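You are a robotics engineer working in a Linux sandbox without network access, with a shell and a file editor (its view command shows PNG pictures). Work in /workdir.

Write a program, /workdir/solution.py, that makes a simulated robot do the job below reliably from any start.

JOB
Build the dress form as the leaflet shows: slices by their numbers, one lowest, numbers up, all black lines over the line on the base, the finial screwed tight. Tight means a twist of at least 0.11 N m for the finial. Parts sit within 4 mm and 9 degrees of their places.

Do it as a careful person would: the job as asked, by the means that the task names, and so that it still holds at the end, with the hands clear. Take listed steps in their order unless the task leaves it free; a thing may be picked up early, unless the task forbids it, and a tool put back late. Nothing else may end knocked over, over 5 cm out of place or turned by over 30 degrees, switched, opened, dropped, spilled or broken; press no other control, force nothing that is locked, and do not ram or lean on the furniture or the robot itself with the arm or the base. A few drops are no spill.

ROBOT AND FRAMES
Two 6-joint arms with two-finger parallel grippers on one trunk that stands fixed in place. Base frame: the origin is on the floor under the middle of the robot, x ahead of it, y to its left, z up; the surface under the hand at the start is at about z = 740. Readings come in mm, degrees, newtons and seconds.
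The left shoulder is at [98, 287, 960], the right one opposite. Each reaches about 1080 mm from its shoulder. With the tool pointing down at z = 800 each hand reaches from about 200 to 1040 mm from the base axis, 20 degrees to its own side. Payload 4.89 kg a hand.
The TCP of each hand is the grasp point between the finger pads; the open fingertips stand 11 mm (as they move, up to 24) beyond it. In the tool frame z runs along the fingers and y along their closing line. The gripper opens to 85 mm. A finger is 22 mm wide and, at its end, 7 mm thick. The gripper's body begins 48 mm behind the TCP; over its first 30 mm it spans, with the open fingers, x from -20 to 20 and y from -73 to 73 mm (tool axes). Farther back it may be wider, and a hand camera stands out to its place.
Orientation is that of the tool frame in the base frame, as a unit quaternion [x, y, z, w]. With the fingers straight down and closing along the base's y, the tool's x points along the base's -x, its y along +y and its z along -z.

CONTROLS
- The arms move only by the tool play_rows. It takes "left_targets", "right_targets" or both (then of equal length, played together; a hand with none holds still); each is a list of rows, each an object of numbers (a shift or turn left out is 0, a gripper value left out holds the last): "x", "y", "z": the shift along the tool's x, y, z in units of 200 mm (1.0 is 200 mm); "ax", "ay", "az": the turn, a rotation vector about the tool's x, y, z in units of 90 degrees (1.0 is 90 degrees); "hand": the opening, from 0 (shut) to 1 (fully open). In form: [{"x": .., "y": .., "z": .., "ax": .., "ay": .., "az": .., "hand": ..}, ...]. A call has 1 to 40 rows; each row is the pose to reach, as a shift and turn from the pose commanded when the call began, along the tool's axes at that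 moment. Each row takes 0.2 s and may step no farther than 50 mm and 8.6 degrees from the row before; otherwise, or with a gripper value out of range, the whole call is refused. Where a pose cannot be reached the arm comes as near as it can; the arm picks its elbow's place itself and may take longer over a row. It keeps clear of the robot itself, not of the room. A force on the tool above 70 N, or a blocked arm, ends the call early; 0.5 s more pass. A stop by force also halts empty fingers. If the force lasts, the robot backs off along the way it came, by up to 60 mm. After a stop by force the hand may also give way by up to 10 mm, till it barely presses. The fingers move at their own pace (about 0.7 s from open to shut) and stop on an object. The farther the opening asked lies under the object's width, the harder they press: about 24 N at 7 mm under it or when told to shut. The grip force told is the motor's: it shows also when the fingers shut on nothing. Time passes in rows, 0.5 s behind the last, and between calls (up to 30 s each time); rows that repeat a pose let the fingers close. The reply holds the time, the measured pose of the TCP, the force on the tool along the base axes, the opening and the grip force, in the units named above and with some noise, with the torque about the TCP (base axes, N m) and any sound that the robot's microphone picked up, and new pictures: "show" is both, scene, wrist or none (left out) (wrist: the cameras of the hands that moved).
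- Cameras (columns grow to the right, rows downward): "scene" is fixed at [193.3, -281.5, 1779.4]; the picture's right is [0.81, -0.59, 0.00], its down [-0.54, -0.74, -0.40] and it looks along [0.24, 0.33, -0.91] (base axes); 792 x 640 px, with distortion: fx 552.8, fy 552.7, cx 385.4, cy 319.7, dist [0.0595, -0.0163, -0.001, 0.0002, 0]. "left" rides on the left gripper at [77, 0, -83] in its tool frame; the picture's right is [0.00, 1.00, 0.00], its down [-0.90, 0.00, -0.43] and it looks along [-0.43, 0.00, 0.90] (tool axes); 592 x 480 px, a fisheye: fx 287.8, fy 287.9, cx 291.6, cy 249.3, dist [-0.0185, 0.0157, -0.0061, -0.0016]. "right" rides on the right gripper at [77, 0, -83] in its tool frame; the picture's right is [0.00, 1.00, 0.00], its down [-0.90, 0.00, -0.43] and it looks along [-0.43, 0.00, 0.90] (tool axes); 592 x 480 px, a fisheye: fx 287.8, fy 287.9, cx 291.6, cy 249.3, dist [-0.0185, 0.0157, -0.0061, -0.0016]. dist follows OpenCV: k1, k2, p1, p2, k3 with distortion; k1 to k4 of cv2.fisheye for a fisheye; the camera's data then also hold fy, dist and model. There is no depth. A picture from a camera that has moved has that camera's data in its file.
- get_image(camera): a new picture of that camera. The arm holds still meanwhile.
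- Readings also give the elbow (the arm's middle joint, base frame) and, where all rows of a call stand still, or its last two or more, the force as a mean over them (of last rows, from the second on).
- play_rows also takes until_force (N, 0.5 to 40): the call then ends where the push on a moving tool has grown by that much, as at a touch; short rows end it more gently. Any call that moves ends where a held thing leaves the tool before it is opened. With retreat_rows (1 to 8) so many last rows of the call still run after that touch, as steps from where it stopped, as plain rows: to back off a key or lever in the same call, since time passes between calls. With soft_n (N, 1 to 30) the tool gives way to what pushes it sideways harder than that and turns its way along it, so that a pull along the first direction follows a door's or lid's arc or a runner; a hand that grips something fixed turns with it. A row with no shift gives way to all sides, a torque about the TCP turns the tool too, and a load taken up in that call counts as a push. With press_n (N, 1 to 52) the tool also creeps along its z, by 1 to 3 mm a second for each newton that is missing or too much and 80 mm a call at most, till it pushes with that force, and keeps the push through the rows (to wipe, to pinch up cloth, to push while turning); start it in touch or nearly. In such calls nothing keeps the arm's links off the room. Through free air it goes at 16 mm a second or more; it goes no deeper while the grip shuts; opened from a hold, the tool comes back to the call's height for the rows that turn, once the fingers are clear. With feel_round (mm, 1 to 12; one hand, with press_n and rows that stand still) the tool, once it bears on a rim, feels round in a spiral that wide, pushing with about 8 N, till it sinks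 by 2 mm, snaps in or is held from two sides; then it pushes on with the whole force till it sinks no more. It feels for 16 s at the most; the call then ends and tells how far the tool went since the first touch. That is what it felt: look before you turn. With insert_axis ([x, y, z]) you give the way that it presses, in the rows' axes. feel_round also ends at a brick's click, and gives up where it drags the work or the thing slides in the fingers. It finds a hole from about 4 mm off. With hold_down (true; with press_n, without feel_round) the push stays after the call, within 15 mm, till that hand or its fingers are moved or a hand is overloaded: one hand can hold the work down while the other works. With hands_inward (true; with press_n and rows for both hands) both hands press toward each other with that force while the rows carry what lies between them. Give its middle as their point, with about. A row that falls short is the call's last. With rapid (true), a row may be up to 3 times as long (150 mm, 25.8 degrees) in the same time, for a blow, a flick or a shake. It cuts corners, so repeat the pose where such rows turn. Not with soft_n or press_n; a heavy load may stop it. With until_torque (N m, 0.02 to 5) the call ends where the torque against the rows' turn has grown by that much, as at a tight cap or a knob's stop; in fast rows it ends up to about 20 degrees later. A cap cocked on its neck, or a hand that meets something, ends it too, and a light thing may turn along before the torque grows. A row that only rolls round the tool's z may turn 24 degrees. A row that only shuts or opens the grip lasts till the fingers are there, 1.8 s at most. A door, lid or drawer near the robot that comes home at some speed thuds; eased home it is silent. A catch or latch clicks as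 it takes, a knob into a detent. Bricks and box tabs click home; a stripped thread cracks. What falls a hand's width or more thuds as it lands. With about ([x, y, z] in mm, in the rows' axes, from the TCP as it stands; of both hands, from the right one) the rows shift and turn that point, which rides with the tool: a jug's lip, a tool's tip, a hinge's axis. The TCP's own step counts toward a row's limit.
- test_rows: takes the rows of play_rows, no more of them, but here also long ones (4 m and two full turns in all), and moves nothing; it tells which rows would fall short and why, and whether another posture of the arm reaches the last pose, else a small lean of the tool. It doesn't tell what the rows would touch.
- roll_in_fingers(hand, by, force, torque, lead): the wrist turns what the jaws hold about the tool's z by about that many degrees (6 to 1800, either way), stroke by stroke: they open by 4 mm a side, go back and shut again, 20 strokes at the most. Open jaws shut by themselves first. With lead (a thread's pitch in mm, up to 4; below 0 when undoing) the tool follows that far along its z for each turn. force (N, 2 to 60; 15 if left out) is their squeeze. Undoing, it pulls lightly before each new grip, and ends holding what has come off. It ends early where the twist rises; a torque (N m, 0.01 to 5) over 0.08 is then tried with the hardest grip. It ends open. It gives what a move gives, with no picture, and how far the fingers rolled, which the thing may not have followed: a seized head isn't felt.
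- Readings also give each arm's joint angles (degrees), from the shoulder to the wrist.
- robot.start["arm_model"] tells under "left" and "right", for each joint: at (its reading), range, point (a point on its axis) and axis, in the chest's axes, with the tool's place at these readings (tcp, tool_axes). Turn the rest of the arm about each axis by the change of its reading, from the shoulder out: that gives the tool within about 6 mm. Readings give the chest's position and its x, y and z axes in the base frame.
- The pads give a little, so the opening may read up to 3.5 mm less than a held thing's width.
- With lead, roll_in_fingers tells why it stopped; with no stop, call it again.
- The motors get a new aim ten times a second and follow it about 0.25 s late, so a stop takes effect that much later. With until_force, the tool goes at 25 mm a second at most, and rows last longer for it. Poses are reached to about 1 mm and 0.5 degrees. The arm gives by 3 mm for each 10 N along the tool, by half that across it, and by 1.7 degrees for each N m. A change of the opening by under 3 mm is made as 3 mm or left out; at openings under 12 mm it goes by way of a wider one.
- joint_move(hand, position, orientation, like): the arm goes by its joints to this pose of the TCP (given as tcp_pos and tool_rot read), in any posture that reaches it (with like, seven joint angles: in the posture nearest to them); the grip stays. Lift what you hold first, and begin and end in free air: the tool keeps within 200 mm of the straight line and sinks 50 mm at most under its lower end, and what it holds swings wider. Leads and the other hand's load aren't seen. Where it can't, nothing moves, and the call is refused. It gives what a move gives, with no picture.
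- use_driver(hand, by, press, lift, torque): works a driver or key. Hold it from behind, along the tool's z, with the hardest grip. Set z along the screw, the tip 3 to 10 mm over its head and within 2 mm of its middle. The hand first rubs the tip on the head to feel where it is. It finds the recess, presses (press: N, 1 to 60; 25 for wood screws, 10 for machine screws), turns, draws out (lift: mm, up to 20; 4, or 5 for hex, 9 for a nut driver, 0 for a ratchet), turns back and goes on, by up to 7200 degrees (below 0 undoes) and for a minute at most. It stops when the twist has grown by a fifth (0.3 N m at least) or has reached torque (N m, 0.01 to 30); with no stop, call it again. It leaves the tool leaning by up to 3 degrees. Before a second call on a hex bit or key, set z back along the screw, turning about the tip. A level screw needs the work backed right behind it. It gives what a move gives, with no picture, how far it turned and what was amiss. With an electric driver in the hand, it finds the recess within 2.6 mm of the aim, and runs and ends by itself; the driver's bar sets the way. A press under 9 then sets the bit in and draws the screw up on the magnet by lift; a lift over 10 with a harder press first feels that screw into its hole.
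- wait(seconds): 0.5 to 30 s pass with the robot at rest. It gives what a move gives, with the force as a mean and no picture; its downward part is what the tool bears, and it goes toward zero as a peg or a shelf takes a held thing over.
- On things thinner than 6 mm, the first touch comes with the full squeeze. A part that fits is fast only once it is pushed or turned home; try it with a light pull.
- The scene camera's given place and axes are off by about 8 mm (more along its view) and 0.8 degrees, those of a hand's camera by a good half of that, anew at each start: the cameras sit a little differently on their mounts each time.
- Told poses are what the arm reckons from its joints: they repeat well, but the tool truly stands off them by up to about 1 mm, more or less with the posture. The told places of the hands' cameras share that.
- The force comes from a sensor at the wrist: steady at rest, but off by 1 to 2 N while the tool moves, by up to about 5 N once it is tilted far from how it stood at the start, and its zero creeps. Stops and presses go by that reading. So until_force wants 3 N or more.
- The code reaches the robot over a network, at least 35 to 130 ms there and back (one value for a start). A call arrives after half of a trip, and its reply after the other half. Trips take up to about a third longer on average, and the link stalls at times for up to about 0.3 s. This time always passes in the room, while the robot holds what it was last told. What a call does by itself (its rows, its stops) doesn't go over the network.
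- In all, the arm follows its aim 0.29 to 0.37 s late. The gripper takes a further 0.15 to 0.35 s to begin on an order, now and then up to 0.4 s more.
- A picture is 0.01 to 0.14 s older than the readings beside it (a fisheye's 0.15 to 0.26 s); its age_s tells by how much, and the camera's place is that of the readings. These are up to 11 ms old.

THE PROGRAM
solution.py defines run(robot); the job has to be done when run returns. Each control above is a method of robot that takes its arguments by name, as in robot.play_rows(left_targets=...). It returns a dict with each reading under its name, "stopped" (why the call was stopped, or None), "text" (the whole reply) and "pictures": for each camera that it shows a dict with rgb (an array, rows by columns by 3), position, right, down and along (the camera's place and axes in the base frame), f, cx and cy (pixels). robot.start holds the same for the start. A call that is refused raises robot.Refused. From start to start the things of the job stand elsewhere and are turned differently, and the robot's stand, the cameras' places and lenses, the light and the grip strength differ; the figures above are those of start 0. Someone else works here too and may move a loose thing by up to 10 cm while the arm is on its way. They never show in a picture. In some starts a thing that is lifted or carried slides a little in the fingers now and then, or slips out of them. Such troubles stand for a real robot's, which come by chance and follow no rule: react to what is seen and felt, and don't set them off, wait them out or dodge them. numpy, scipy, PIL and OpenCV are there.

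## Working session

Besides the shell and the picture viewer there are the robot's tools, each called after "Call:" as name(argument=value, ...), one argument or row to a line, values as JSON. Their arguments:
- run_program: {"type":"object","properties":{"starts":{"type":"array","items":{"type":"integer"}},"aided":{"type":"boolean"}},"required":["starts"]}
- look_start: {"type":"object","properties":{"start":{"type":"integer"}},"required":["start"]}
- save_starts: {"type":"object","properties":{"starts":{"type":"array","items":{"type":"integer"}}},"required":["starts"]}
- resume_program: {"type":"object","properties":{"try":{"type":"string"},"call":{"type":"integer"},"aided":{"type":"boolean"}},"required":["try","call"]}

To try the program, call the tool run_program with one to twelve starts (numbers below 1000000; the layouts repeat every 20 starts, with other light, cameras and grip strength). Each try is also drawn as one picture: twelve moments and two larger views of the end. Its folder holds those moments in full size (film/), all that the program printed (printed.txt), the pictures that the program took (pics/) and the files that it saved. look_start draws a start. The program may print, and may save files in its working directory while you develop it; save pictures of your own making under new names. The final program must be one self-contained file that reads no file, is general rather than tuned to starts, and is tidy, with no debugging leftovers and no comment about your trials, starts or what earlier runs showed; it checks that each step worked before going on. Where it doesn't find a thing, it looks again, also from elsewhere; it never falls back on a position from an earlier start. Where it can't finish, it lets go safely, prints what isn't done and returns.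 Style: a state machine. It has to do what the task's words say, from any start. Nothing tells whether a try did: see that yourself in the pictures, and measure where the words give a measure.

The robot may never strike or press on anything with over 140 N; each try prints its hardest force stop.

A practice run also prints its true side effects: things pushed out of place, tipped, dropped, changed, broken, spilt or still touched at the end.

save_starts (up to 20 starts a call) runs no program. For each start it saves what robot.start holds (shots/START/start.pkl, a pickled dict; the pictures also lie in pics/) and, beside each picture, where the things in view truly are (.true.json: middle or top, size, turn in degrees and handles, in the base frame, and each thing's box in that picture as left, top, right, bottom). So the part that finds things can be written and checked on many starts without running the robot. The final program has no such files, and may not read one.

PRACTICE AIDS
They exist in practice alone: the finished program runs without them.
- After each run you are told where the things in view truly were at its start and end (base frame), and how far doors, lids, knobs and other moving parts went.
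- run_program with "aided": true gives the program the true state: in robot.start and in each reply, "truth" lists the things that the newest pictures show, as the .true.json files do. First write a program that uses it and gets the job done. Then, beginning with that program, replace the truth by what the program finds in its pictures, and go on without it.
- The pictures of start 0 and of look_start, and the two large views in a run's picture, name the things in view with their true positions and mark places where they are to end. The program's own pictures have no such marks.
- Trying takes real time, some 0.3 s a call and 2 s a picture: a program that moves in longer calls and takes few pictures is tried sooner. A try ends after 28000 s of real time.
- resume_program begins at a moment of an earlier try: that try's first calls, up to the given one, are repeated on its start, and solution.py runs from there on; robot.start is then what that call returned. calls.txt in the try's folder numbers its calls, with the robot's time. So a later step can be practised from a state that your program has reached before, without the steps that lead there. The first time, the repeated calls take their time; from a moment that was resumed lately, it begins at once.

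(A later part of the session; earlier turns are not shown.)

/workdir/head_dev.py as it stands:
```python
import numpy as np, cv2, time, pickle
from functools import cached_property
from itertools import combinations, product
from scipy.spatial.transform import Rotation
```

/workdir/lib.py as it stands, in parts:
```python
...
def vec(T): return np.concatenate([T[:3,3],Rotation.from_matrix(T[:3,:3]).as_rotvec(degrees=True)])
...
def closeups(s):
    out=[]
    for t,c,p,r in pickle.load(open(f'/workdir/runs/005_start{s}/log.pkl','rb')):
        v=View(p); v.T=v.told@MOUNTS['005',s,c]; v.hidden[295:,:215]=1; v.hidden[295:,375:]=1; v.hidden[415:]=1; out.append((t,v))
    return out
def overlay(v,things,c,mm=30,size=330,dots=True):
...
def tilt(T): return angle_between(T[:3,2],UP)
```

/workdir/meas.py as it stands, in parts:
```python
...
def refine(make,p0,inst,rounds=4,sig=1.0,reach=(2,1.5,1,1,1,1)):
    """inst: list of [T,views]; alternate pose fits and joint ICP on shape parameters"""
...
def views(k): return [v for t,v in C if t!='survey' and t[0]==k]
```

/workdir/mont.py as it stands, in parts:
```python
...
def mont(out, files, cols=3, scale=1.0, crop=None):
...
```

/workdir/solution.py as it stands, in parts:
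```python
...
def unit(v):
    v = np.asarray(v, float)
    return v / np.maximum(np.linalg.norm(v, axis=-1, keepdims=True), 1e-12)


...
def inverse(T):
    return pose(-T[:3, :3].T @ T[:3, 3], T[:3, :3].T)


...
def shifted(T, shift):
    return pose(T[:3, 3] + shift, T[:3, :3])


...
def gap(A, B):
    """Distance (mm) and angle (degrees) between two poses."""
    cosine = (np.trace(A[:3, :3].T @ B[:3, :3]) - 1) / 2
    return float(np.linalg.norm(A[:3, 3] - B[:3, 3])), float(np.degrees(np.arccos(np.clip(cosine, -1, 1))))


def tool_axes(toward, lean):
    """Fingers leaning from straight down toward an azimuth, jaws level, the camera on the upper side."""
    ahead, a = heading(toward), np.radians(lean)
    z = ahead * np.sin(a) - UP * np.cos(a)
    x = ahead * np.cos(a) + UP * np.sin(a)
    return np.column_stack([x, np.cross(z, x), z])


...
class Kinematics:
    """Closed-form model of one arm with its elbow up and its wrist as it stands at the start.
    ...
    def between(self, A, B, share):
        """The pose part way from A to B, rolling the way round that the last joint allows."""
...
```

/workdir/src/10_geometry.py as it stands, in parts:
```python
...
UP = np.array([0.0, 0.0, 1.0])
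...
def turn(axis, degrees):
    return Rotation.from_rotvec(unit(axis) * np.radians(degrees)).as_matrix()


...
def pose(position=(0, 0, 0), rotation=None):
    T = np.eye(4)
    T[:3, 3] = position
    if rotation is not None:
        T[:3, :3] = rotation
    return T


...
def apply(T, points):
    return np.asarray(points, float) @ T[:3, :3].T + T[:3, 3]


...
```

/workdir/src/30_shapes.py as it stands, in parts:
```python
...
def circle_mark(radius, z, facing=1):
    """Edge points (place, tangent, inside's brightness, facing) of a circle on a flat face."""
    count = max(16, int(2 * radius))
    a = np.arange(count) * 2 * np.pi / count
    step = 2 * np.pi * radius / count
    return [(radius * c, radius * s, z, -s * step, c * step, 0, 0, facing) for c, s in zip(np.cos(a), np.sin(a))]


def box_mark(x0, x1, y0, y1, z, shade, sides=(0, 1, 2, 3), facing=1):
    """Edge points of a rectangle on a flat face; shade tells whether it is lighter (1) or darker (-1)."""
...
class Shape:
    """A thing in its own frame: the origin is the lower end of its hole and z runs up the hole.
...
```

View /workdir/tmp/a.png

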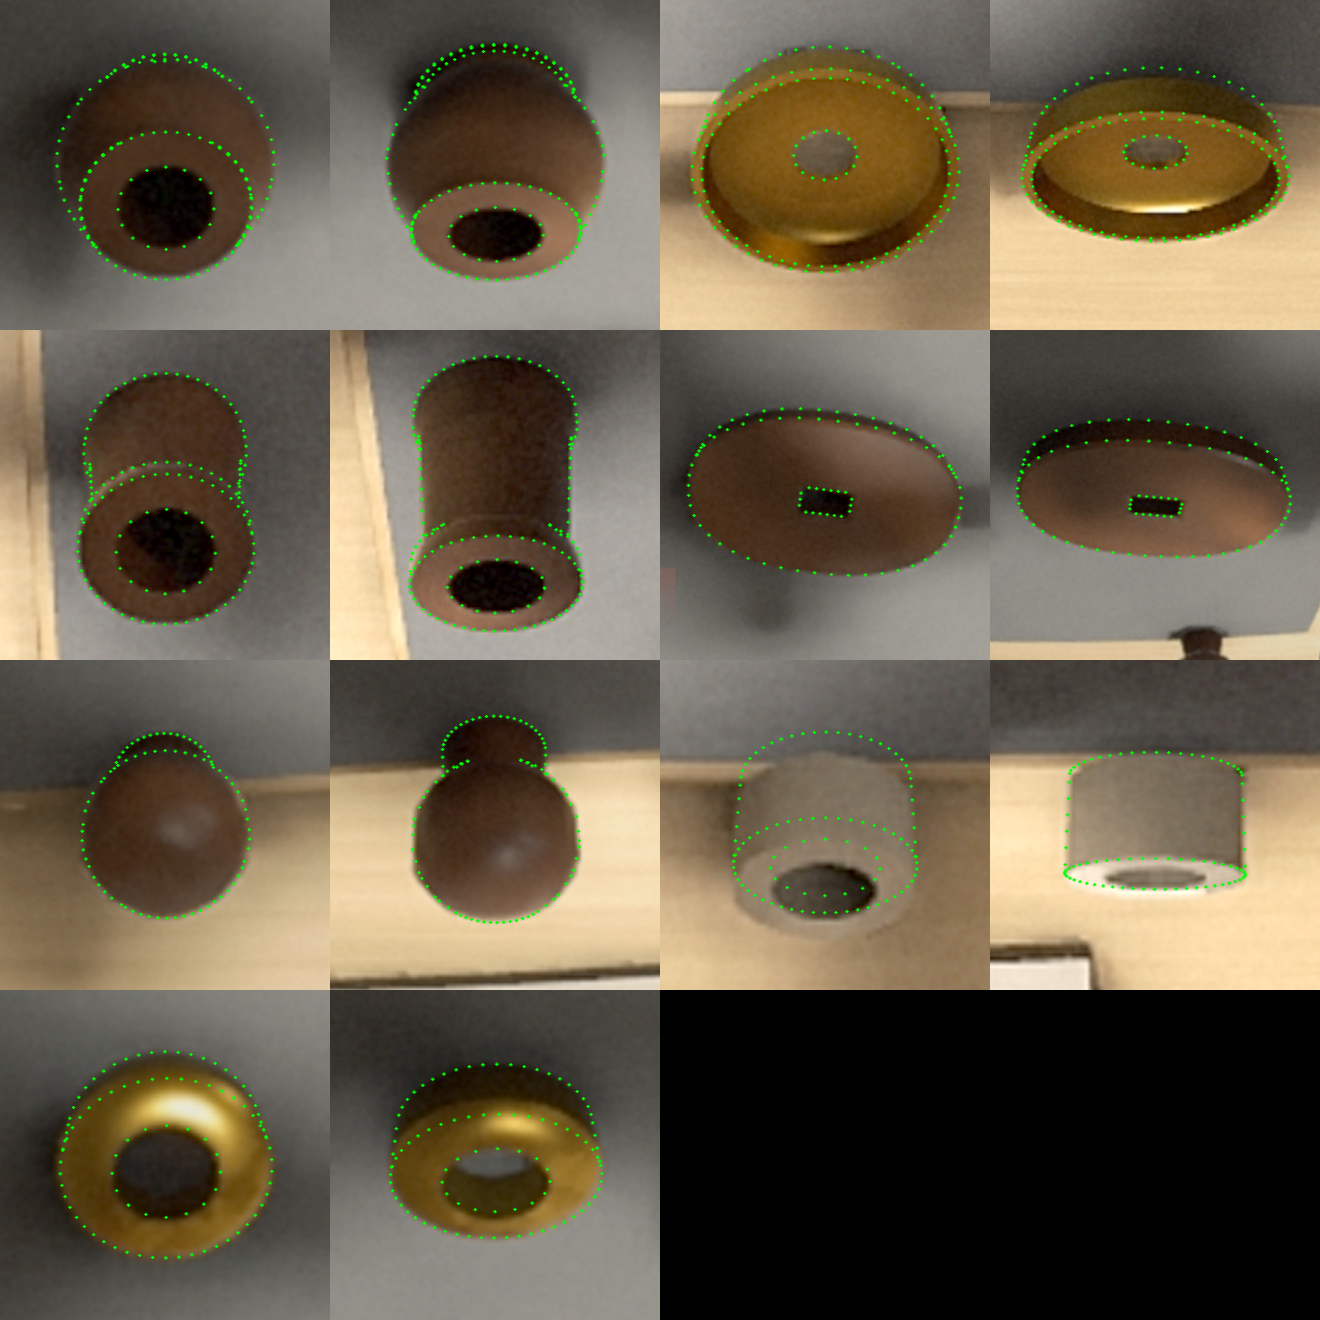

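```bash
cd /workdir && cat > m2.py <<'E'
from meas import *
ims=[]
def go(k,make,p0,T,mm,sig=1.5):
    I=[T,views(k)]; p,sh,S=refine(make,p0,[I],6,sig)
    print(k,p,np.round(S,2),I[0][:3,3],round(tilt(I[0]),1))
    ims.extend(overlay(v,[(sh,I[0])],apply(I[0],sh.middle),mm) for v in I[1])
def holes(r,h): return circle_mark(r,h)+circle_mark(r,0,-1)
go(1,lambda p:Shape([(0,p[0]),(p[1],p[2]),(p[3],p[4])],circle_mark(p[5],p[3])+circle_mark(p[6],p[7])),[14,4.5,28.4,12,28.4,26.4,7,2.5],pose([615.8,302,745],turn([0,1,0],12)),36)
sh=Shape([(0,12),(14,12)],holes(7,14))
best=max((fit(sh,pose([x,205,z],turn([0,1,0],a)),views(16)) for x in (603,606,609) for z in (743,746) for a in (20,28)),key=lambda r:r[1])
go(16,lambda p:Shape([(0,p[0]),(p[1],p[2])],holes(p[3],p[1])),[12,14,12,7],best[0],22)
go(17,lambda p:Shape([(0,p[0]),(p[1],p[2]),(p[4],7.2)],circle_mark(p[3],p[4])),[14,6.5,14,7,9],pose([514,-258.4,748]),22)
go(0,lambda p:Shape([(0,p[0]),(p[1],p[2]),(p[7]*.25,p[3]),(p[7]*.375,p[8]),(p[7]*.5,p[4]),(p[7]*.625,p[9]),(p[7]*.75,p[10]),(p[7]-p[11],p[12]),(p[7],p[5])],holes(p[6],p[7])),[12.5,3,12.5,15.3,17.2,12.5,7,28,16.5,16.5,15.3,3,12.5],pose([383,-165.7,748]),26,0.5)
mont('tmp/a.png',ims,4)
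E
time python3 m2.py
```

```text
1 [14.    3.95 27.81 12.03 28.42 26.37  7.    2.99] [0.67] [615.69 302.04 744.6 ] 12.2
16 [12.31 14.11 12.34  7.06] [0.55] [609.9  204.89 744.19] 22.9
17 [13.59  6.7  13.9   7.01  8.68] [0.73] [ 514.5  -258.46  748.62] 0.1
0 [12.87  2.97 12.49 14.98 17.18 12.47  6.97 27.92 16.17 16.72 15.6   2.77 13.11] [0.67] [ 383.   -165.72  748.36] 0.3
real	0m2.012s
user	0m2.069s
sys	0m0.133s
```

View /workdir/tmp/a.png

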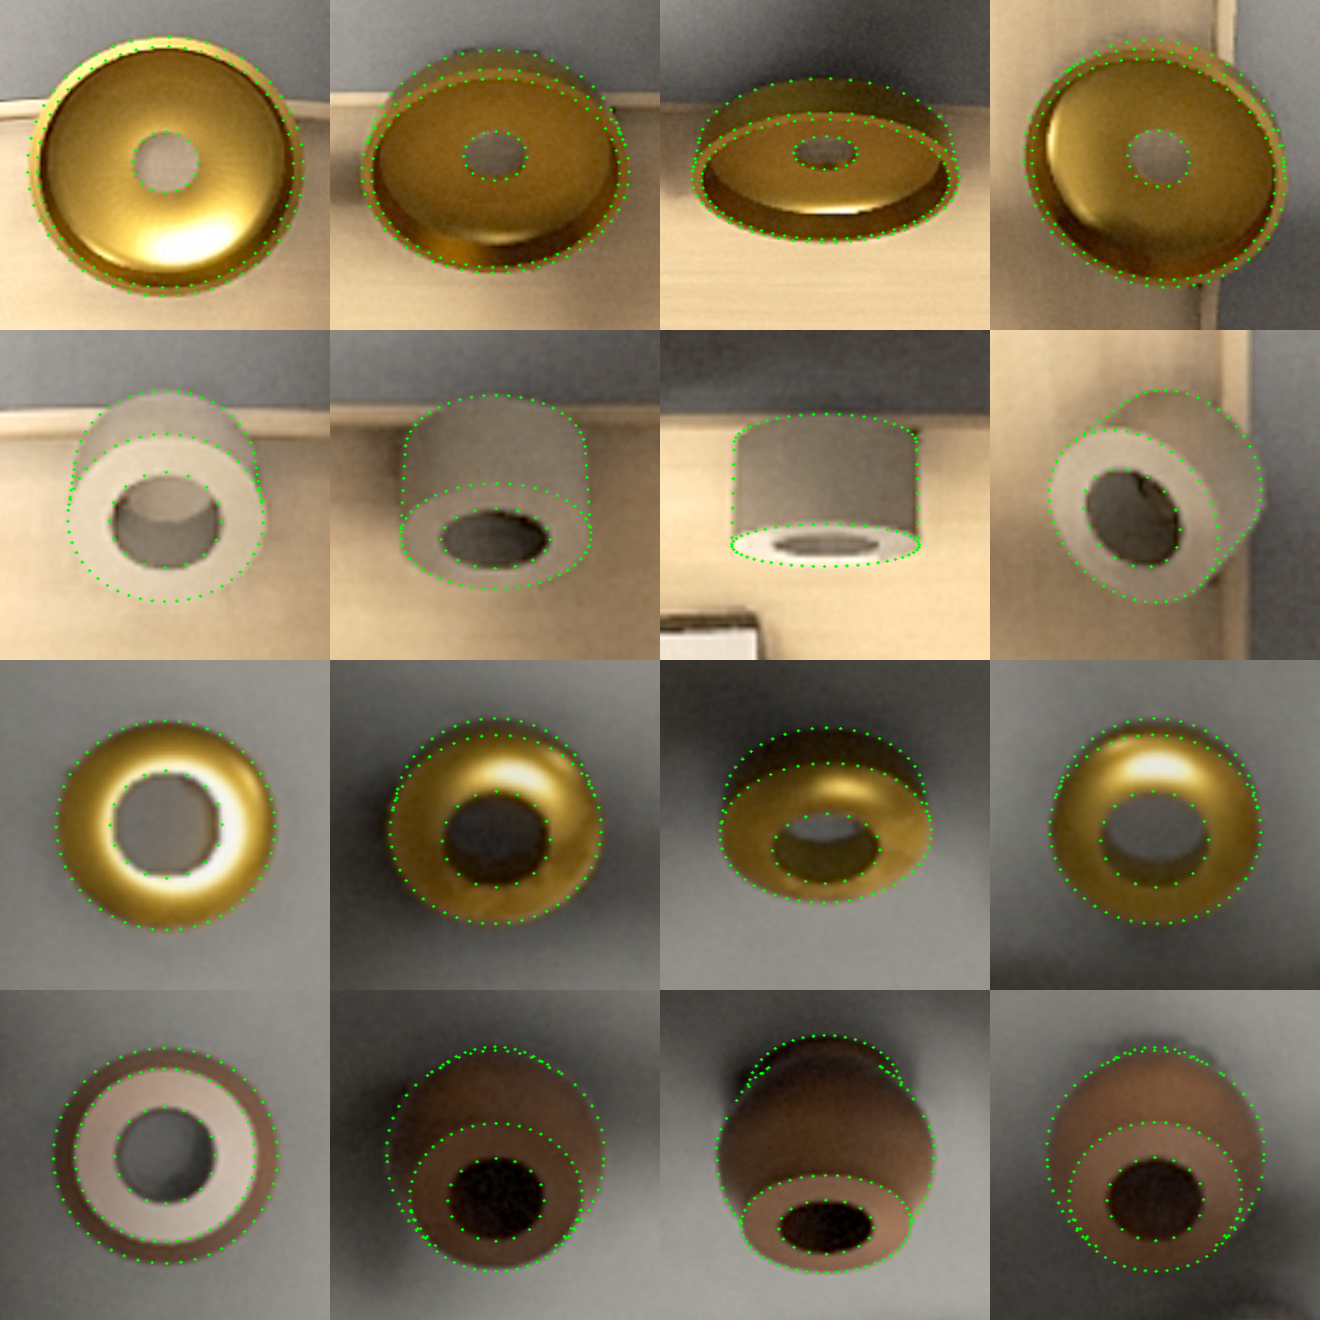

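```bash
cd /workdir && cat > m3.py <<'E'
from meas import *
ims=[]
def mk(p):
    a0,b0,c0,a1,b1,c1,n,sx,sy,lx0,lx1,ly,ly1,lw,l0,am,bm,cm=p
    m=box_mark(-sx,sx,-sy,sy,12,-1,(0,2,3))+box_mark(lx0,lx1,ly1-ly,ly1+ly,12,1)+box_mark(-lw,lw,c1-b1,-l0,12,-1,(1,2,3))
    return Shape([(0,a0,b0,c0,n),(6,(a0+a1)/2+am,(b0+b1)/2+bm,(c0+c1)/2+cm,n),(12,a1,b1,c1,n)],m)
sizes=[(35,22,0),(38,25,0),(37,24.5,0),(34,22.5,0),(29.5,20,0),(27,18,0),(27,18,0),(29.5,20,-1),(32.5,24,-3),(34,25,-4),(35.5,22,-2),(39,18,0),(18,13,0)]
res={}
for k in range(4,16):
    n=k-3
    if n<12: t=TR[k+1]; c=t['centre']; yaw=t['yaw']; V=views(k)
    else: c=(326,205,754); yaw=-90; V=views(18)
    lab=(7,24,7.5) if n<12 else (6.5,17,5.2)
    p0=[*sizes[n-1],*sizes[n],2.3,6.3,3.3,*lab,0,1.2,5,0,0,0]
    sh=mk(p0)
    flat=Shape(sh.rings,sh.marks)
    best=max((fit(sh,pose(np.array(c)+[dx,dy,-6],turn(UP,yaw)),V,(6,4,2,1)) for dx in (-3,0,3) for dy in (-3,0,3)),key=lambda r:r[1])
    I=[best[0],V]; p,sh,S=refine(mk,p0,[I],6,[1.5]*6+[.3]+[1]*8+[.5]*3,reach=(3,2,1.5,1,1,1))
    print(n,p,np.round(S,2),I[0][:3,3],round(tilt(I[0]),1)); res[n]=(p,I[0])
    ims.append(overlay(V[-2],[(sh,I[0])],apply(I[0],sh.middle),46))
mont('tmp/a.png',ims,4); pickle.dump(res,open('tmp/slices.pkl','wb'))
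E
time python3 m3.py
```

```text
1 [35.39 20.8   1.69 37.5  24.92  2.07  2.28  6.    3.24  6.87 24.29  5.92  1.46  1.3   5.12  0.27 -0.04 -0.15] [0.62] [ 454.72 -354.88  747.89] 0.5
2 [37.64 25.    2.   36.53 24.31  2.02  2.28  6.33  3.27  6.75 23.99  5.88  1.63  1.35  5.07 -0.02 -0.03  0.01] [0.63] [314.13 316.38 747.68] 0.3
3 [36.61 24.44  1.32 33.97 22.34  1.03  2.28  6.35  3.27  6.69 23.99  7.61 -0.15  1.26  5.19  0.16  0.05  0.15] [0.56] [339.37 -83.05 746.7 ] 10.4
4 [34.18 21.09 -0.01 29.54 19.56 -0.05  2.28  6.24  3.32  6.76 23.99  7.51 -0.03  1.35  5.04  0.    0.    0.01] [0.62] [406.22 415.16 747.77] 0.2
5 [29.02 19.48 -0.37 25.61 17.48 -0.84  2.4   6.34  3.31  6.77 24.2   7.6  -0.03  1.35  5.08  0.05  0.24 -0.02] [0.58] [510.7  264.26 747.9 ] 1.4
6 [26.07 18.29 -0.07 26.71 17.78 -0.61  2.27  6.27  3.25  6.71 24.05  7.56  0.02  1.33  5.08 -0.05 -0.04  0.06] [0.67] [ 306.21 -383.28  747.59] 0.2
7 [27.03 17.73 -0.27 29.29 19.87 -0.84  2.28  6.34  3.29  6.73 24.    7.54  0.01  1.36  5.07 -0.03  0.02  0.06] [0.7] [308.58 404.39 747.43] 1.1
8 [28.22 21.33 -0.34 31.75 23.85 -3.4   2.27  6.13  3.22  6.75 23.98  7.6  -0.    1.32  5.16 -0.15 -0.08  0.25] [0.61] [ 401.01 -233.79  748.08] 0.4
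9 [31.31 23.25 -2.17 33.56 24.9  -3.6   2.32  6.23  3.26  6.78 24.03  7.54 -0.07  1.39  5.16 -0.04 -0.    0.07] [0.6] [406.   315.28 747.99] 0.1
10 [32.53 25.1  -3.89 34.98 21.84 -1.04  2.28  6.2   3.24  6.74 24.05  7.55  0.02  1.3   5.12  0.11 -0.1  -0.06] [0.7] [ 321.99 -238.11  748.04] 0.4
11 [35.11 21.79 -1.04 38.59 17.75  0.44  2.27  6.21  3.3   6.81 23.95  7.49 -0.05  1.34  5.05  0.05  0.02 -0.1 ] [0.62] [501.09 428.17 747.9 ] 0.4
12 [39.85 17.09  0.49 17.25 13.26 -0.06  2.47  5.88  3.13  8.05 17.    4.98 -0.55  1.35  5.07 -0.06 -0.04 -0.07] [0.27] [327.32 208.52 748.  ] 2.4
real	0m6.586s
user	0m6.399s
sys	0m0.257s
```

View /workdir/tmp/a.png

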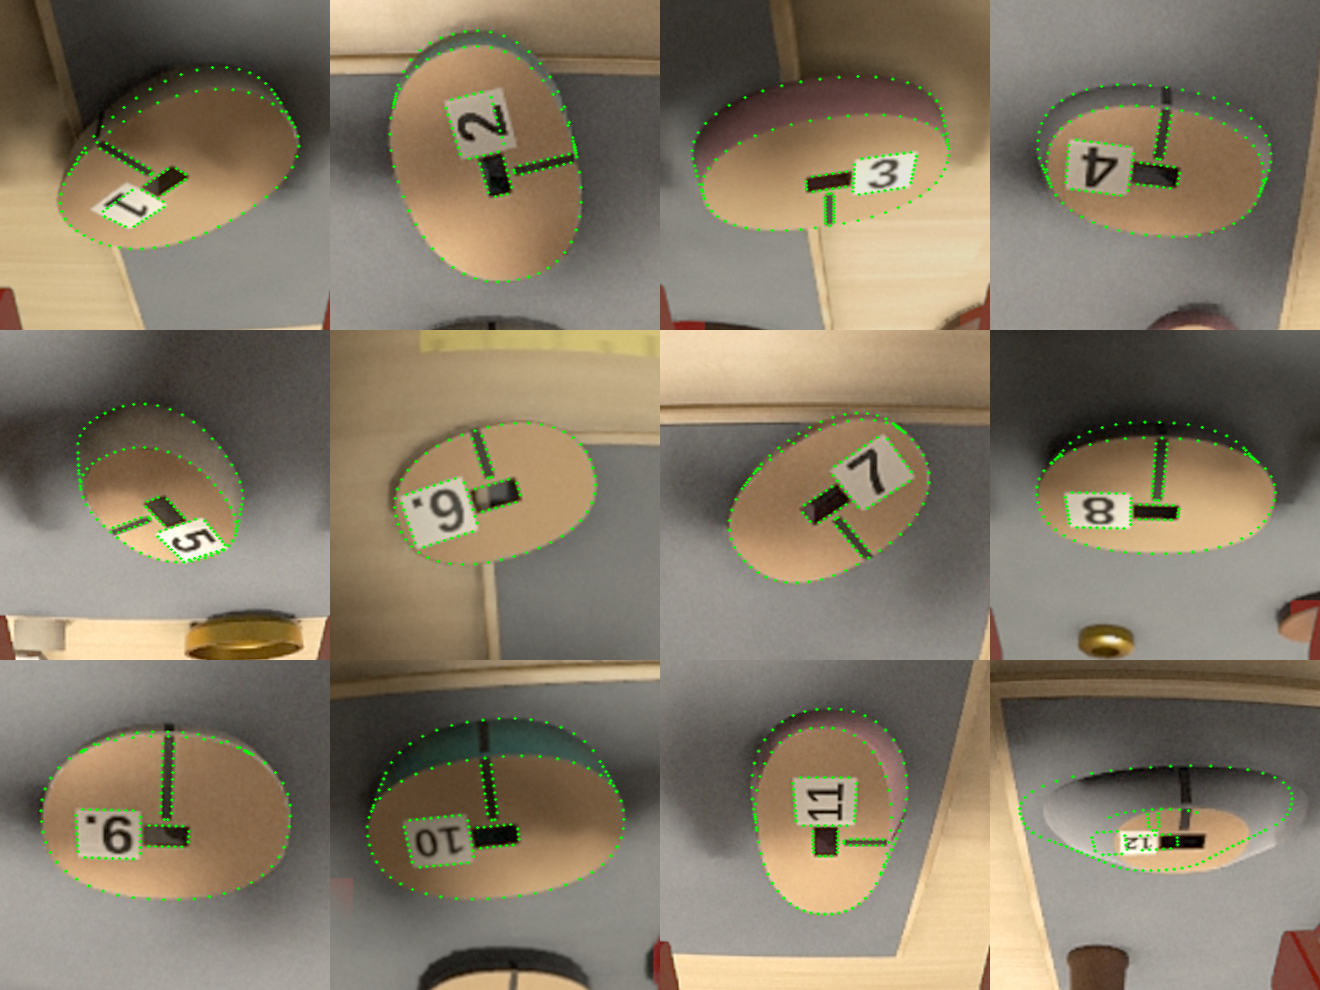

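```bash
cd /workdir && sed -i 's/^sizes=.*/sizes=[(35,22,1),(37.5,25,2),(36.5,24.3,1.7),(34,22.3,1),(29.5,19.6,0),(26,17.8,-0.5),(26.7,17.8,-0.6),(29.3,19.9,-0.8),(31.8,23.8,-3.4),(33.5,24.9,-3.6),(35,21.8,-1),(38.6,17.8,0.4),(18,13.5,0)]/; s/c=(326,205,754)/c=(323,217,754)/; s/for dx in (-3,0,3) for dy in (-3,0,3)/for dx in (-3,0,3) for dy in ((-3,0,3) if n<12 else (-9,-6,-3,0,3))/; s/lab=(7,24,7.5)/lab=(6.75,24,7.55)/' m3.py && python3 m3.py
cat > m4.py <<'E'
from meas import *
C2=closeups(20); ims=[]
Vr=[v for t,v in C2 if t=='rod']; Vb=[v for t,v in C2 if t=='base']+[v for t,v in C2 if t=='survey']
def rod(p):
    a,b,z1,z2,r,z3,r2,a2=p
    return Shape([(230,a,b,0,30),(z1,a,b,0,30),(z2,a2,b,0,30),(z2+.1,r,r,0,2),(z3-.7,r,r,0,2),(z3,r2,r2,0,2)])
p0=[5,2.5,257,261,2.7,270,2.2,3]
sh=rod(p0); sh.rings
I=[pose([508,43,740],turn(UP,11)),Vr]
I[0],s=fit(sh,I[0],Vr,spread=(5,5,.3,.01,.01,3),pivot=np.array([0,0,260])); print(s,vec(I[0]))
import meas
f0=meas.fit
meas.fit=lambda sh,T,V,r: f0(sh,T,V,r,spread=(5,5,.3,.01,.01,3),pivot=np.array([0,0,260]))
p,sh,S=refine(rod,p0,[I],6,1.5); print(p,S,vec(I[0]),apply(I[0],[0,0,265]))
ims=[overlay(v,[(sh,I[0])],apply(I[0],[0,0,260]),16) for v in Vr[:6]]
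meas.fit=f0
def base(p):
    return Shape([(0,p[0]),(p[1],p[0]),(p[2],p[3]),(p[4],p[5]),(p[6],8)])
I=[pose([508,43,740]),Vb]
p,sh,S=refine(base,[58,8,11,54,16,30,18],[I],6,2); print(p,S,vec(I[0]))
ims+=[overlay(v,[(sh,I[0])],apply(I[0],[0,0,8]),70,495) for v in Vb[:2]]
mont('tmp/b.png',ims[:6],3); mont('tmp/c.png',ims[6:],2)
cv2.imwrite('tmp/b.png',np.vstack([cv2.imread('tmp/b.png'),cv2.imread('tmp/c.png')]))
E
python3 m4.py
```

```text
1 [35.47 22.72  1.31 37.45 24.88  2.12  2.3   5.98  3.24  6.96 24.26  7.62 -0.23  1.3   5.1   0.    0.03  0.21] [0.6] [ 454.7  -354.91  747.88] 0.6
2 [37.57 24.96  2.07 36.48 24.27  2.07  2.3   6.35  3.27  6.75 23.93  7.57 -0.01  1.34  5.05 -0.01 -0.   -0.01] [0.65] [314.08 316.42 747.74] 0.3
3 [36.5  24.76  1.56 33.98 22.35  1.05  2.28  6.36  3.27  6.67 23.98  7.61 -0.13  1.26  5.18  0.19  0.04  0.13] [0.57] [339.37 -83.05 746.71] 10.5
4 [34.22 21.02  0.18 29.5  19.53  0.01  2.3   6.25  3.32  6.74 23.98  7.51  0.03  1.35  5.    0.01 -0.15  0.03] [0.62] [406.16 415.16 747.75] 0.2
5 [28.91 19.46 -0.39 25.38 17.47 -0.84  2.41  6.3   3.31  6.76 24.17  7.6  -0.04  1.34  5.09  0.03  0.22 -0.06] [0.58] [510.75 264.3  747.88] 1.3
6 [25.22 17.91 -0.49 26.7  17.77 -0.61  2.27  6.28  3.25  6.69 24.04  7.56  0.02  1.33  5.09 -0.19 -0.11  0.2 ] [0.67] [ 306.21 -383.28  747.59] 0.2
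7 [25.4  18.17 -0.64 29.26 19.88 -0.87  2.28  6.34  3.29  6.73 24.    7.55 -0.    1.36  5.09 -0.02 -0.11 -0.12] [0.7] [308.54 404.34 747.45] 0.9
8 [28.22 21.35 -0.22 31.76 23.93 -3.42  2.23  6.11  3.22  6.75 23.99  7.59 -0.01  1.32  5.16 -0.25 -0.35  0.53] [0.62] [ 401.05 -233.79  748.07] 0.5
9 [30.58 24.79 -2.95 33.47 24.86 -3.57  2.35  6.27  3.26  6.74 24.    7.55 -0.02  1.38  5.14 -0.04 -0.04 -0.01] [0.6] [405.94 315.23 747.97] 0.3
10 [32.46 25.13 -3.83 34.97 21.82 -1.02  2.29  6.21  3.24  6.73 24.05  7.55  0.03  1.3   5.1   0.03 -0.08 -0.06] [0.7] [ 321.96 -238.11  748.05] 0.4
11 [35.05 21.78 -1.   38.54 17.73  0.46  2.28  6.23  3.29  6.78 23.91  7.49 -0.03  1.34  5.04  0.05  0.02 -0.11] [0.62] [501.08 428.2  747.91] 0.4
12 [39.18 17.79  0.84 18.7  13.99  0.55  2.3   6.23  3.23  6.68 17.01  5.02  0.09  1.36  5.05 -0.01 -0.07 -0.07] [0.52] [326.88 215.38 748.19] 0.4
0.3352102752901585 [507.06  43.13 740.25  -0.     0.    11.38]
[  6.09   2.57 256.92 261.84   2.95 269.61   2.54   2.97] [0.5080708765340697] [506.48  36.97 740.56  -1.26   0.25   6.34] [ 507.29   42.86 1005.5 ]
[57.57  8.76 12.09 53.36 16.   30.   18.  ] [0.6629958496488448] [507.65  42.84 739.89  -0.16   0.34  -0.75]
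```

View /workdir/tmp/b.png

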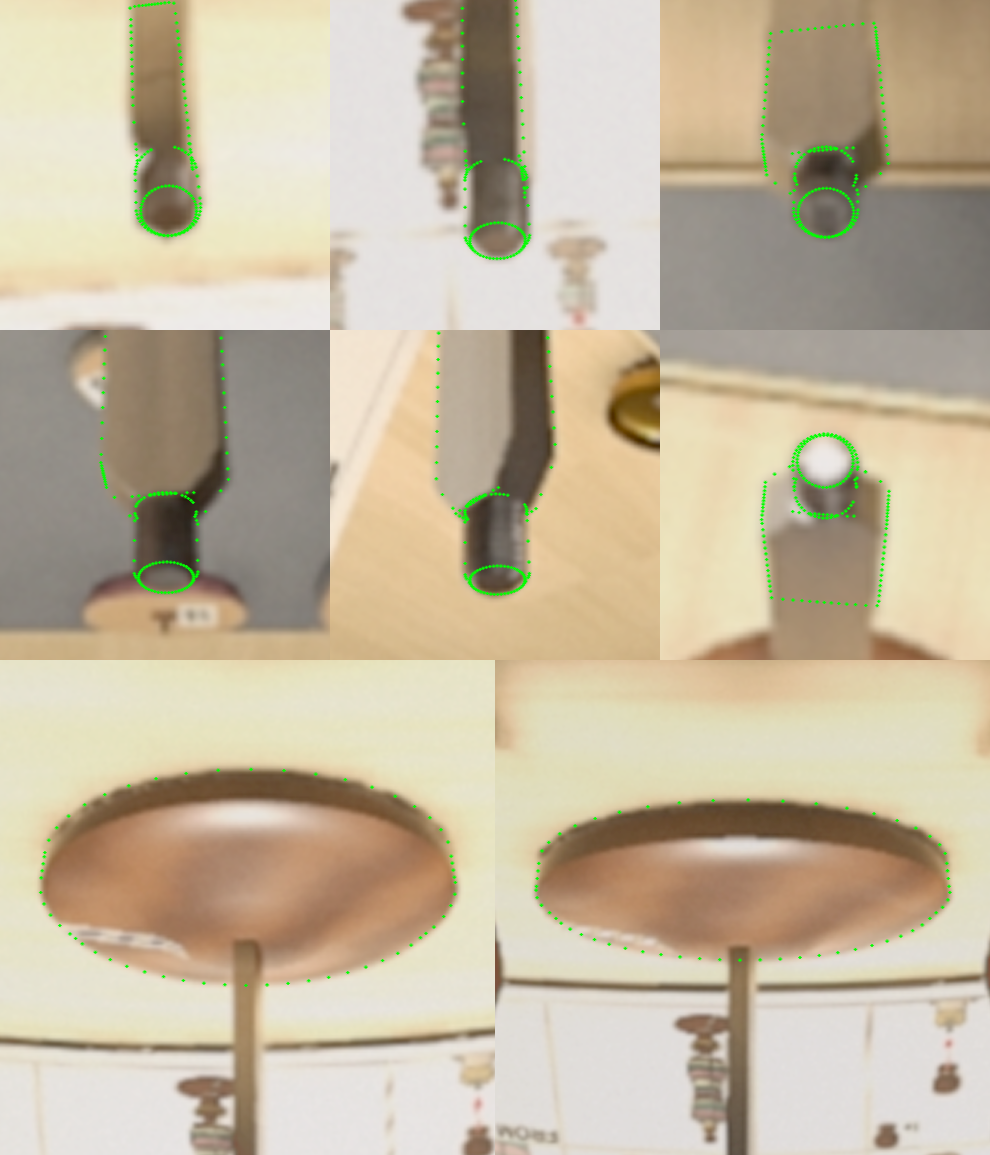

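```bash
cd /workdir
sed -n 52,112p runs/005_start20/log.txt | cut -c1-900
```

```text
left [ 400.  205. 1000.] err [ 0.2 -0.2 -0.3] 0.31 3 146.7
  wait [ 0.1  0.  -0.4] 0.26265768402991235
  wait [ 0.1  0.  -0.4] 0.30518960114456045
  wait [ 0.1  0.  -0.4] 0.30518960114456045
left [ 400.  205. 1000.] err [ 0.1  0.  -0.3] 0.26 1 151.0
left [ 400.  205. 1000.] err [-0.2  0.   0.6] 0.26 1 152.0
left [ 400.  205. 1000.] err [ 0.   0.  -0.3] 0.53 1 153.0
left [ 400.  250. 1000.] err [-0.3  0.  -0.4] 0.33 3 154.6
  wait [-0.3  0.  -0.5] 0.32826570706649383
  wait [-0.3  0.  -0.5] 0.32826570706649383
  wait [-0.3  0.  -0.5] 0.32826570706649383
left [ 400.  250. 1000.] err [ 0.3  0.1 -0.2] 0.2 1 159.0
left [ 400.  250. 1000.] err [0.7 0.1 1.1] 0.12 1 160.0
left [ 400.  250. 1000.] err [-0.5 -0.1 -0.3] 0.41 1 161.0
left [ 430.  250. 1000.] err [-0.7  0.1  0.1] 0.12 2 162.6
  wait [-0.8  0.1  0.1] 0.11595654232789489
  wait [-0.8  0.1  0.1] 0.11595654232789489
  wait [-0.8  0.1  0.1] 0.11595654232789489
left [ 430.  250. 1000.] err [ 0.4 -0.1  0.3] 0.12 1 167.0
left [ 430.  250. 1000.] err [ 0.5  0.2 -0.9] 0.12 1 168.0
left [ 430.  250. 1000.] err [-0.8 -0.2  0.3] 0.12 1 169.0
left [ 430.  250. 1020.] err [ 0.   0.  -0.4] 0.47 2 170.4
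  wait [ 0.1  0.  -0.4] 0.4371547067307865
  wait [ 0.1  0.  -0.4] 0.4371547067307865
  wait [ 0.1  0.1 -0.4] 0.4371547067307865
left [ 430.  250. 1020.] err [0.  0.  0.7] 0.12 1 174.7
left [ 430.  250. 1020.] err [ 0.   0.1 -0.2] 0.12 1 175.7
left [ 430.  250. 1020.] err [ 0.   0.1 -0.2] 0.12 1 176.7
left [358.  43. 780.] err [ 0.9 -1.3  0.7] 0.47 21 182.3
stopped stopped in row 3 (left hand): the force on the tool changed by as much as was asked; the commanded pose now lies on the row's line, as far along as the tool got
left [358.  43. 740.] err [-0.3  0.  11. ] 0.23 3 184.6
touch 85 0 clock: 184.6
left_tcp_pos: [357.7, 43.0, 751.0]
left_tool_rot: [0.0, 1.0, 0.0, -0.002]
left_force: [-0.4, -1.0, 1.9]
left_torque: [0.1, -0.04, 0.01]
left_grip_width: 85.2
left_finger_force: 0.1
left_joint angles: [35.4, 25.8, 0.0, 127.3, 152.9, 89.9, 35.4]
left_elbow: [206.0, 307.2, 1343.1]
right_tcp_pos: [449.7, -349.9, 1099.9]
right_tool_rot: [0.001, 1.0, 0.001, -0.003]
right_force: [0.0, -0.1, -0.1]
right_torque: [0.0, 0.01, -0.02]
right_grip_width: 85.2
right_finger_force: 0.2
right_joint angles: [-9.6, -16.0, 0.0, 109.8, 93.5, 90.0, -9.5]
right_elbow: [-54.0, -393.8, 1368.8]
left joints allow a turn about the tool's z of: [210.0, -140.0]
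chest position: [0.0, -0.0, 960.0]
chest axes: [[1.0, 0.0, 0.0], [0.0, 1.0, 0.0], [0.0, 0.0, 1.0]]
stops so far: 1
stopped in row 3 (left hand): the force on the tool changed by as much as was asked; the commanded pose now lies on the row's line, as far along as the tool got
[357.6  43.  751. ] [-0.1, -0.2, 1.1]
left [358.  43. 880.] err [-0.4  0.  -0.1] 0.23 5 187.8
left [358.  43. 780.] err [ 0.4 -0.6 -0.2] 0.23 6 190.4
stopped stopped in row 2 (left hand): the force on the tool changed by as much as was asked; the commanded pose now lies on the row's line, as far along as the tool got
left [358.  43. 740.] err [-0.5  0.3 20.7] 0.16 3 192.2
touch 50 0 clock: 192.2
left_tcp_pos: [357.5, 43.3, 760.7]
left_tool_rot: [0.001, 1.0, 0.0, 0.001]
```

```bash
cd /workdir && cat > dev_motion.py <<'E'
class Hand:
    def __init__(self, robot, side):
        self.robot, self.side = robot, side
        self.kin = Kinematics(side, robot.start)
        self.take(robot.start); self.aim = self.T
    def take(self, r):
        self.reply = r
        self.T = pose(r[self.side + "_tcp_pos"], Rotation.from_quat(r[self.side + "_tool_rot"]).as_matrix())
        self.force=np.array(r[self.side+'_force']); self.width=r[self.side+'_grip_width']
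    def rows_to(self, A, B, pace=1.0):
        fine = [self.kin.between(A, B, s) for s in np.linspace(0, 1, 13)]
        cost = np.cumsum([0] + [max(d / 46, a / 8.0) for d, a in (gap(a, b) for a, b in zip(fine, fine[1:]))]) / pace
        if cost[-1] < 1e-3: return [B]
        for n in range(1, 200):
            steps = np.minimum(1, 0.34 * np.minimum(np.arange(n) + 1.5, np.arange(n)[::-1] + 0.6))
            if steps.sum() >= cost[-1]: break
        shares = np.interp(np.cumsum(steps) / steps.sum() * cost[-1], cost, np.linspace(0, 1, 13))
        return [self.kin.between(A, B, s) for s in shares]
    def play(self, poses, opening=None, **k):
        while poses:
            n = 0
            while n < min(40, len(poses)) and gap(self.aim, poses[n])[1] < 170: n += 1
            rows = []
            for P in poses[:n]:
                D = inverse(self.aim) @ P
                v = [*(D[:3, 3] / 200), *(Rotation.from_matrix(D[:3, :3]).as_rotvec(degrees=True) / 90)]
                row = dict(zip(("x", "y", "z", "ax", "ay", "az"), map(float, v)))
                if opening is not None: row["hand"] = float(opening / 85)
                rows.append(row)
            last=poses[n-1]; poses = poses[n:]; first=self.aim
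            self.take(self.robot.play_rows(**{self.side + "_targets": rows}, **k))
            self.aim=last
            if self.reply["stopped"]:
                print('stopped', self.reply["stopped"])
                if "row's line" in self.reply["stopped"]:
                    d=unit(last[:3,3]-first[:3,3]); self.aim=shifted(first,d*((self.T[:3,3]-first[:3,3])@d))
                else: self.aim=self.T
                break
    def err(self):
        return np.round(np.concatenate([self.T[:3,3]-self.aim[:3,3],Rotation.from_matrix(self.T[:3,:3]@self.aim[:3,:3].T).as_rotvec(degrees=True)]),2)
    def move(self, *goals, opening=None, pace=1.0, hold=1, **k):
        poses, A = [], self.aim
        for B in goals:
            poses += self.rows_to(A, B, pace); A = B
        self.play(poses + [A] * hold, opening, **k)
        print(self.side, np.round(self.aim[:3, 3],1), 'err', self.err(), 'F',self.force,'w',self.width,len(poses), self.reply['clock'])
    def pic(self, cam=None):
        return self.robot.get_image(camera=cam or self.side)['pictures'][cam or self.side]
def view_pose(target, toward, lean, distance, off=25.0):
    R = tool_axes(toward, lean); a = np.radians(off)
    return pose(np.array(target, float) - R @ (np.array([77, 0, -83]) + distance * np.array([-np.sin(a), 0, np.cos(a)])), R)
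import builtins
logf=open('log.txt','w')
np.set_printoptions(precision=2,suppress=True,linewidth=200)
def print(*a): builtins.print(*a,file=logf); logf.flush()
E
cat > exp.py <<'E'
def run(robot):
    L,R=Hand(robot,'left'),Hand(robot,'right'); log=[]
    print(L.T,R.T)
    L.move(pose([450,330,1150],tool_axes(180,0)))
    A=pose([400,250,1100],tool_axes(-90,60)); L.move(A)
    print('zero rows')
    for i in range(4): L.move(A,hold=0)
    for name,d,n in (('x.2',[.2,0,0],8),('-x.2',[-.2,0,0],8),('y.2',[0,.2,0],6),('z1',[0,0,-1],10),('z5',[0,0,-5],6),('x20',[20,0,0],2),('-x20',[-20,0,0],2),('x20',[20,0,0],2),('-x20',[-20,0,0],2)):
        print(name)
        for i in range(n): A=shifted(A,d); L.move(A,hold=0)
    print('hold 4')
    for d in ([20,0,0],[-20,0,0],[0,20,0],[0,-20,0],[0,0,20],[0,0,-20]): A=shifted(A,d); L.move(A,hold=4)
    L.move(shifted(A,[0,0,100]),view_pose([450,-50,1200],-90,105,230,25))
    R.move(pose([450,-50,1150],tool_axes(180,0)))
    for az in (180,90,0):
        R.move(pose([450,-50,1150],tool_axes(az,0)))
        for w in (85,50,20):
            R.move(R.aim,opening=w,hold=5); log.append((az,w,R.T,R.width,L.pic(),R.pic() if az==180 else None))
    pickle.dump(log,open('log.pkl','wb'))
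E
cat > mk.sh <<'E'
#!/bin/sh
cat head_dev.py src/[1-4]*.py dev_motion.py ${1:-exp.py} > solution.py
E
chmod +x mk.sh; ./mk.sh
```

```text
(no output)
```

Call:
run_program(
  starts=[0],
  aided=true,
)

```text
start 0: the program ran to its end; ended at 111 s after 85 calls; force stops 0; side effects: none; picture: runs/006_start0/film.png
truly, at the start (base frame, mm): dress form base middle [508.0, 43.0, 875.0], turned 11.0 degrees; stem ball middle [383.0, -166.0, 762.0], turned 92.0 degrees; pin dish middle [617.0, 302.0, 751.0], turned -160.0 degrees; stem column middle [425.0, 190.0, 765.0], turned 7.0 degrees; hip plate middle [492.0, -144.0, 752.0], turned 82.0 degrees; body slice middle [456.0, -354.0, 754.0], turned -44.0 degrees; body slice middle [315.0, 314.0, 754.0], turned -165.0 degrees; body slice middle [337.0, -82.0, 752.0], turned 90.0 degrees; body slice middle [407.0, 415.0, 754.0], turned -98.0 degrees; body slice middle [511.0, 264.0, 754.0], turned 31.0 degrees; body slice middle [305.0, -384.0, 754.0], turned -74.0 degrees; body slice middle [309.0, 405.0, 754.0], turned 127.0 degrees; body slice middle [397.0, -234.0, 754.0], turned -93.0 degrees; body slice middle [402.0, 315.0, 754.0], turned -91.0 degrees; body slice middle [318.0, -239.0, 754.0], turned -84.0 degrees; body slice middle [501.0, 429.0, 754.0], turned -180.0 degrees
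truly, at the end (base frame, mm): dress form base middle [508.0, 43.0, 875.0], turned 11.0 degrees; stem ball middle [383.0, -166.0, 762.0], turned 92.0 degrees; pin dish middle [617.0, 302.0, 751.0], turned -160.0 degrees; stem column middle [425.0, 190.0, 765.0], turned 7.0 degrees; hip plate middle [492.0, -144.0, 752.0], turned 82.0 degrees; body slice middle [456.0, -354.0, 754.0], turned -44.0 degrees; body slice middle [315.0, 314.0, 754.0], turned -165.0 degrees; body slice middle [337.0, -82.0, 752.0], turned 90.0 degrees; body slice middle [407.0, 415.0, 754.0], turned -98.0 degrees; body slice middle [511.0, 264.0, 754.0], turned 31.0 degrees; body slice middle [305.0, -384.0, 754.0], turned -74.0 degrees; body slice middle [309.0, 405.0, 754.0], turned 127.0 degrees; body slice middle [397.0, -234.0, 754.0], turned -93.0 degrees; body slice middle [402.0, 315.0, 754.0], turned -91.0 degrees; body slice middle [318.0, -239.0, 754.0], turned -84.0 degrees; body slice middle [501.0, 429.0, 754.0], turned -180.0 degrees
```

```bash
cd /workdir && sed -e 's/^left //' -e 's/F \[.*//' runs/006_start0/log.txt | sed -n 8,72p; cat > t4.py <<'E'
from lib import *
L=pickle.load(open('runs/006_start0/log.pkl','rb'))
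ims=[]
for az,w,T,wd,p,q in L:
    if (az,w) in((180,85),(180,20),(90,85),(0,50)): ims.append(p['rgb'][:,:,::-1])
mont('tmp/a.png',ims,2,1.3)
E
python3 t4.py
```

```text
[ 450.  330. 1150.] err [0.1 0.5 0.2 0.  0.  0. ] 
[ 400.  250. 1100.] err [ 0.1   0.1  -0.5  -0.09  0.14 -0.08] 
zero rows
[ 400.  250. 1100.] err [ 0.1   0.   -0.3  -0.02  0.07 -0.04] 
[ 400.  250. 1100.] err [ 0.1   0.   -0.3  -0.02  0.07 -0.04] 
[ 400.  250. 1100.] err [ 0.1   0.   -0.3  -0.02  0.07 -0.04] 
[ 400.  250. 1100.] err [ 0.1   0.   -0.3  -0.02  0.07 -0.04] 
x.2
[ 400.2  250.  1100. ] err [-0.1   0.   -0.3  -0.02  0.07 -0.04] 
[ 400.4  250.  1100. ] err [-0.3   0.   -0.3  -0.02  0.07 -0.04] 
[ 400.6  250.  1100. ] err [-0.5   0.   -0.3  -0.02  0.07 -0.04] 
[ 400.8  250.  1100. ] err [-0.7   0.   -0.3  -0.02  0.07 -0.04] 
[ 401.  250. 1100.] err [ 0.5   0.3   0.   -0.02  0.07 -0.04] 
[ 401.2  250.  1100. ] err [ 0.2   0.3   0.   -0.02  0.07 -0.04] 
[ 401.4  250.  1100. ] err [ 0.    0.3   0.   -0.02  0.07 -0.04] 
[ 401.6  250.  1100. ] err [-0.2   0.3   0.   -0.02  0.07 -0.04] 
-x.2
[ 401.4  250.  1100. ] err [ 0.    0.3   0.   -0.02  0.07 -0.04] 
[ 401.2  250.  1100. ] err [ 0.2   0.3   0.   -0.02  0.07 -0.04] 
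[ 401.  250. 1100.] err [ 0.4   0.3   0.   -0.02  0.07 -0.04] 
[ 400.8  250.  1100. ] err [ 0.6   0.3   0.   -0.02  0.07 -0.04] 
[ 400.6  250.  1100. ] err [-0.5   0.3  -0.1  -0.02  0.07 -0.04] 
[ 400.4  250.  1100. ] err [-0.1   0.3  -0.2  -0.02  0.07 -0.04] 
[ 400.2  250.  1100. ] err [ 0.1   0.3  -0.1  -0.02  0.07 -0.04] 
[ 400.  250. 1100.] err [ 0.3   0.3  -0.2  -0.02  0.07 -0.04] 
y.2
[ 400.   250.2 1100. ] err [ 0.3   0.1  -0.1  -0.02  0.07 -0.04] 
[ 400.   250.4 1100. ] err [-0.4   0.3  -0.1  -0.02  0.07 -0.04] 
[ 400.   250.6 1100. ] err [-0.4  -0.1   0.3  -0.02  0.07 -0.04] 
[ 400.   250.8 1100. ] err [-0.4  -0.3   0.3  -0.02  0.07 -0.04] 
[ 400.  251. 1100.] err [ 0.2   0.5  -0.2  -0.02  0.07 -0.04] 
[ 400.   251.2 1100. ] err [ 0.2   0.2  -0.1  -0.02  0.07 -0.04] 
z1
[ 400.   251.2 1099. ] err [ 0.3   0.4   0.   -0.02  0.07 -0.04] 
[ 400.   251.2 1098. ] err [ 0.2   0.5   0.1  -0.02  0.07 -0.04] 
[ 400.   251.2 1097. ] err [ 0.4   0.4  -0.1  -0.02  0.07 -0.04] 
[ 400.   251.2 1096. ] err [ 0.3   0.4   0.   -0.02  0.07 -0.04] 
[ 400.   251.2 1095. ] err [ 0.2   0.5   0.   -0.02  0.07 -0.04] 
[ 400.   251.2 1094. ] err [ 0.1   0.4  -0.1  -0.02  0.07 -0.04] 
[ 400.   251.2 1093. ] err [ 0.3   0.3  -0.2  -0.02  0.07 -0.04] 
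[ 400.   251.2 1092. ] err [ 0.4   0.1  -0.3  -0.02  0.07 -0.04] 
[ 400.   251.2 1091. ] err [ 0.2   0.4  -0.1  -0.02  0.07 -0.04] 
[ 400.   251.2 1090. ] err [ 0.2   0.3  -0.3  -0.02  0.07 -0.04] 
z5
[ 400.   251.2 1085. ] err [ 0.6   0.5   0.    0.02  0.03 -0.11] 
[ 400.   251.2 1080. ] err [ 0.2   0.3  -0.3  -0.09  0.14 -0.08] 
[ 400.   251.2 1075. ] err [ 0.3   0.3   0.   -0.05  0.1  -0.15] 
[ 400.   251.2 1070. ] err [ 0.2   0.3  -0.2  -0.09  0.14 -0.08] 
[ 400.   251.2 1065. ] err [ 0.2   0.3  -0.1  -0.09  0.14 -0.08] 
[ 400.   251.2 1060. ] err [ 0.3   0.1  -0.1  -0.09  0.14 -0.08] 
x20
[ 420.   251.2 1060. ] err [-0.5   0.6  -0.3  -0.05  0.1  -0.15] 
[ 440.   251.2 1060. ] err [-0.2   0.1   0.   -0.02  0.07 -0.04] 
-x20
[ 420.   251.2 1060. ] err [0.1  0.1  0.1  0.02 0.11 0.03] 
[ 400.   251.2 1060. ] err [0.2  0.2  0.   0.02 0.11 0.03] 
x20
[ 420.   251.2 1060. ] err [-0.1  -0.1  -0.2  -0.05  0.1  -0.15] 
[ 440.   251.2 1060. ] err [ 0.1   0.    0.1  -0.02  0.07 -0.04] 
-x20
[ 420.   251.2 1060. ] err [-0.2   0.1   0.    0.02  0.11  0.03] 
[ 400.   251.2 1060. ] err [0.3  0.3  0.3  0.02 0.11 0.03] 
hold 4
[ 420.   251.2 1060. ] err [ 0.    0.7   0.4  -0.02  0.07 -0.04] 
[ 400.   251.2 1060. ] err [ 0.    0.1  -0.3  -0.02  0.07 -0.04] 
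```

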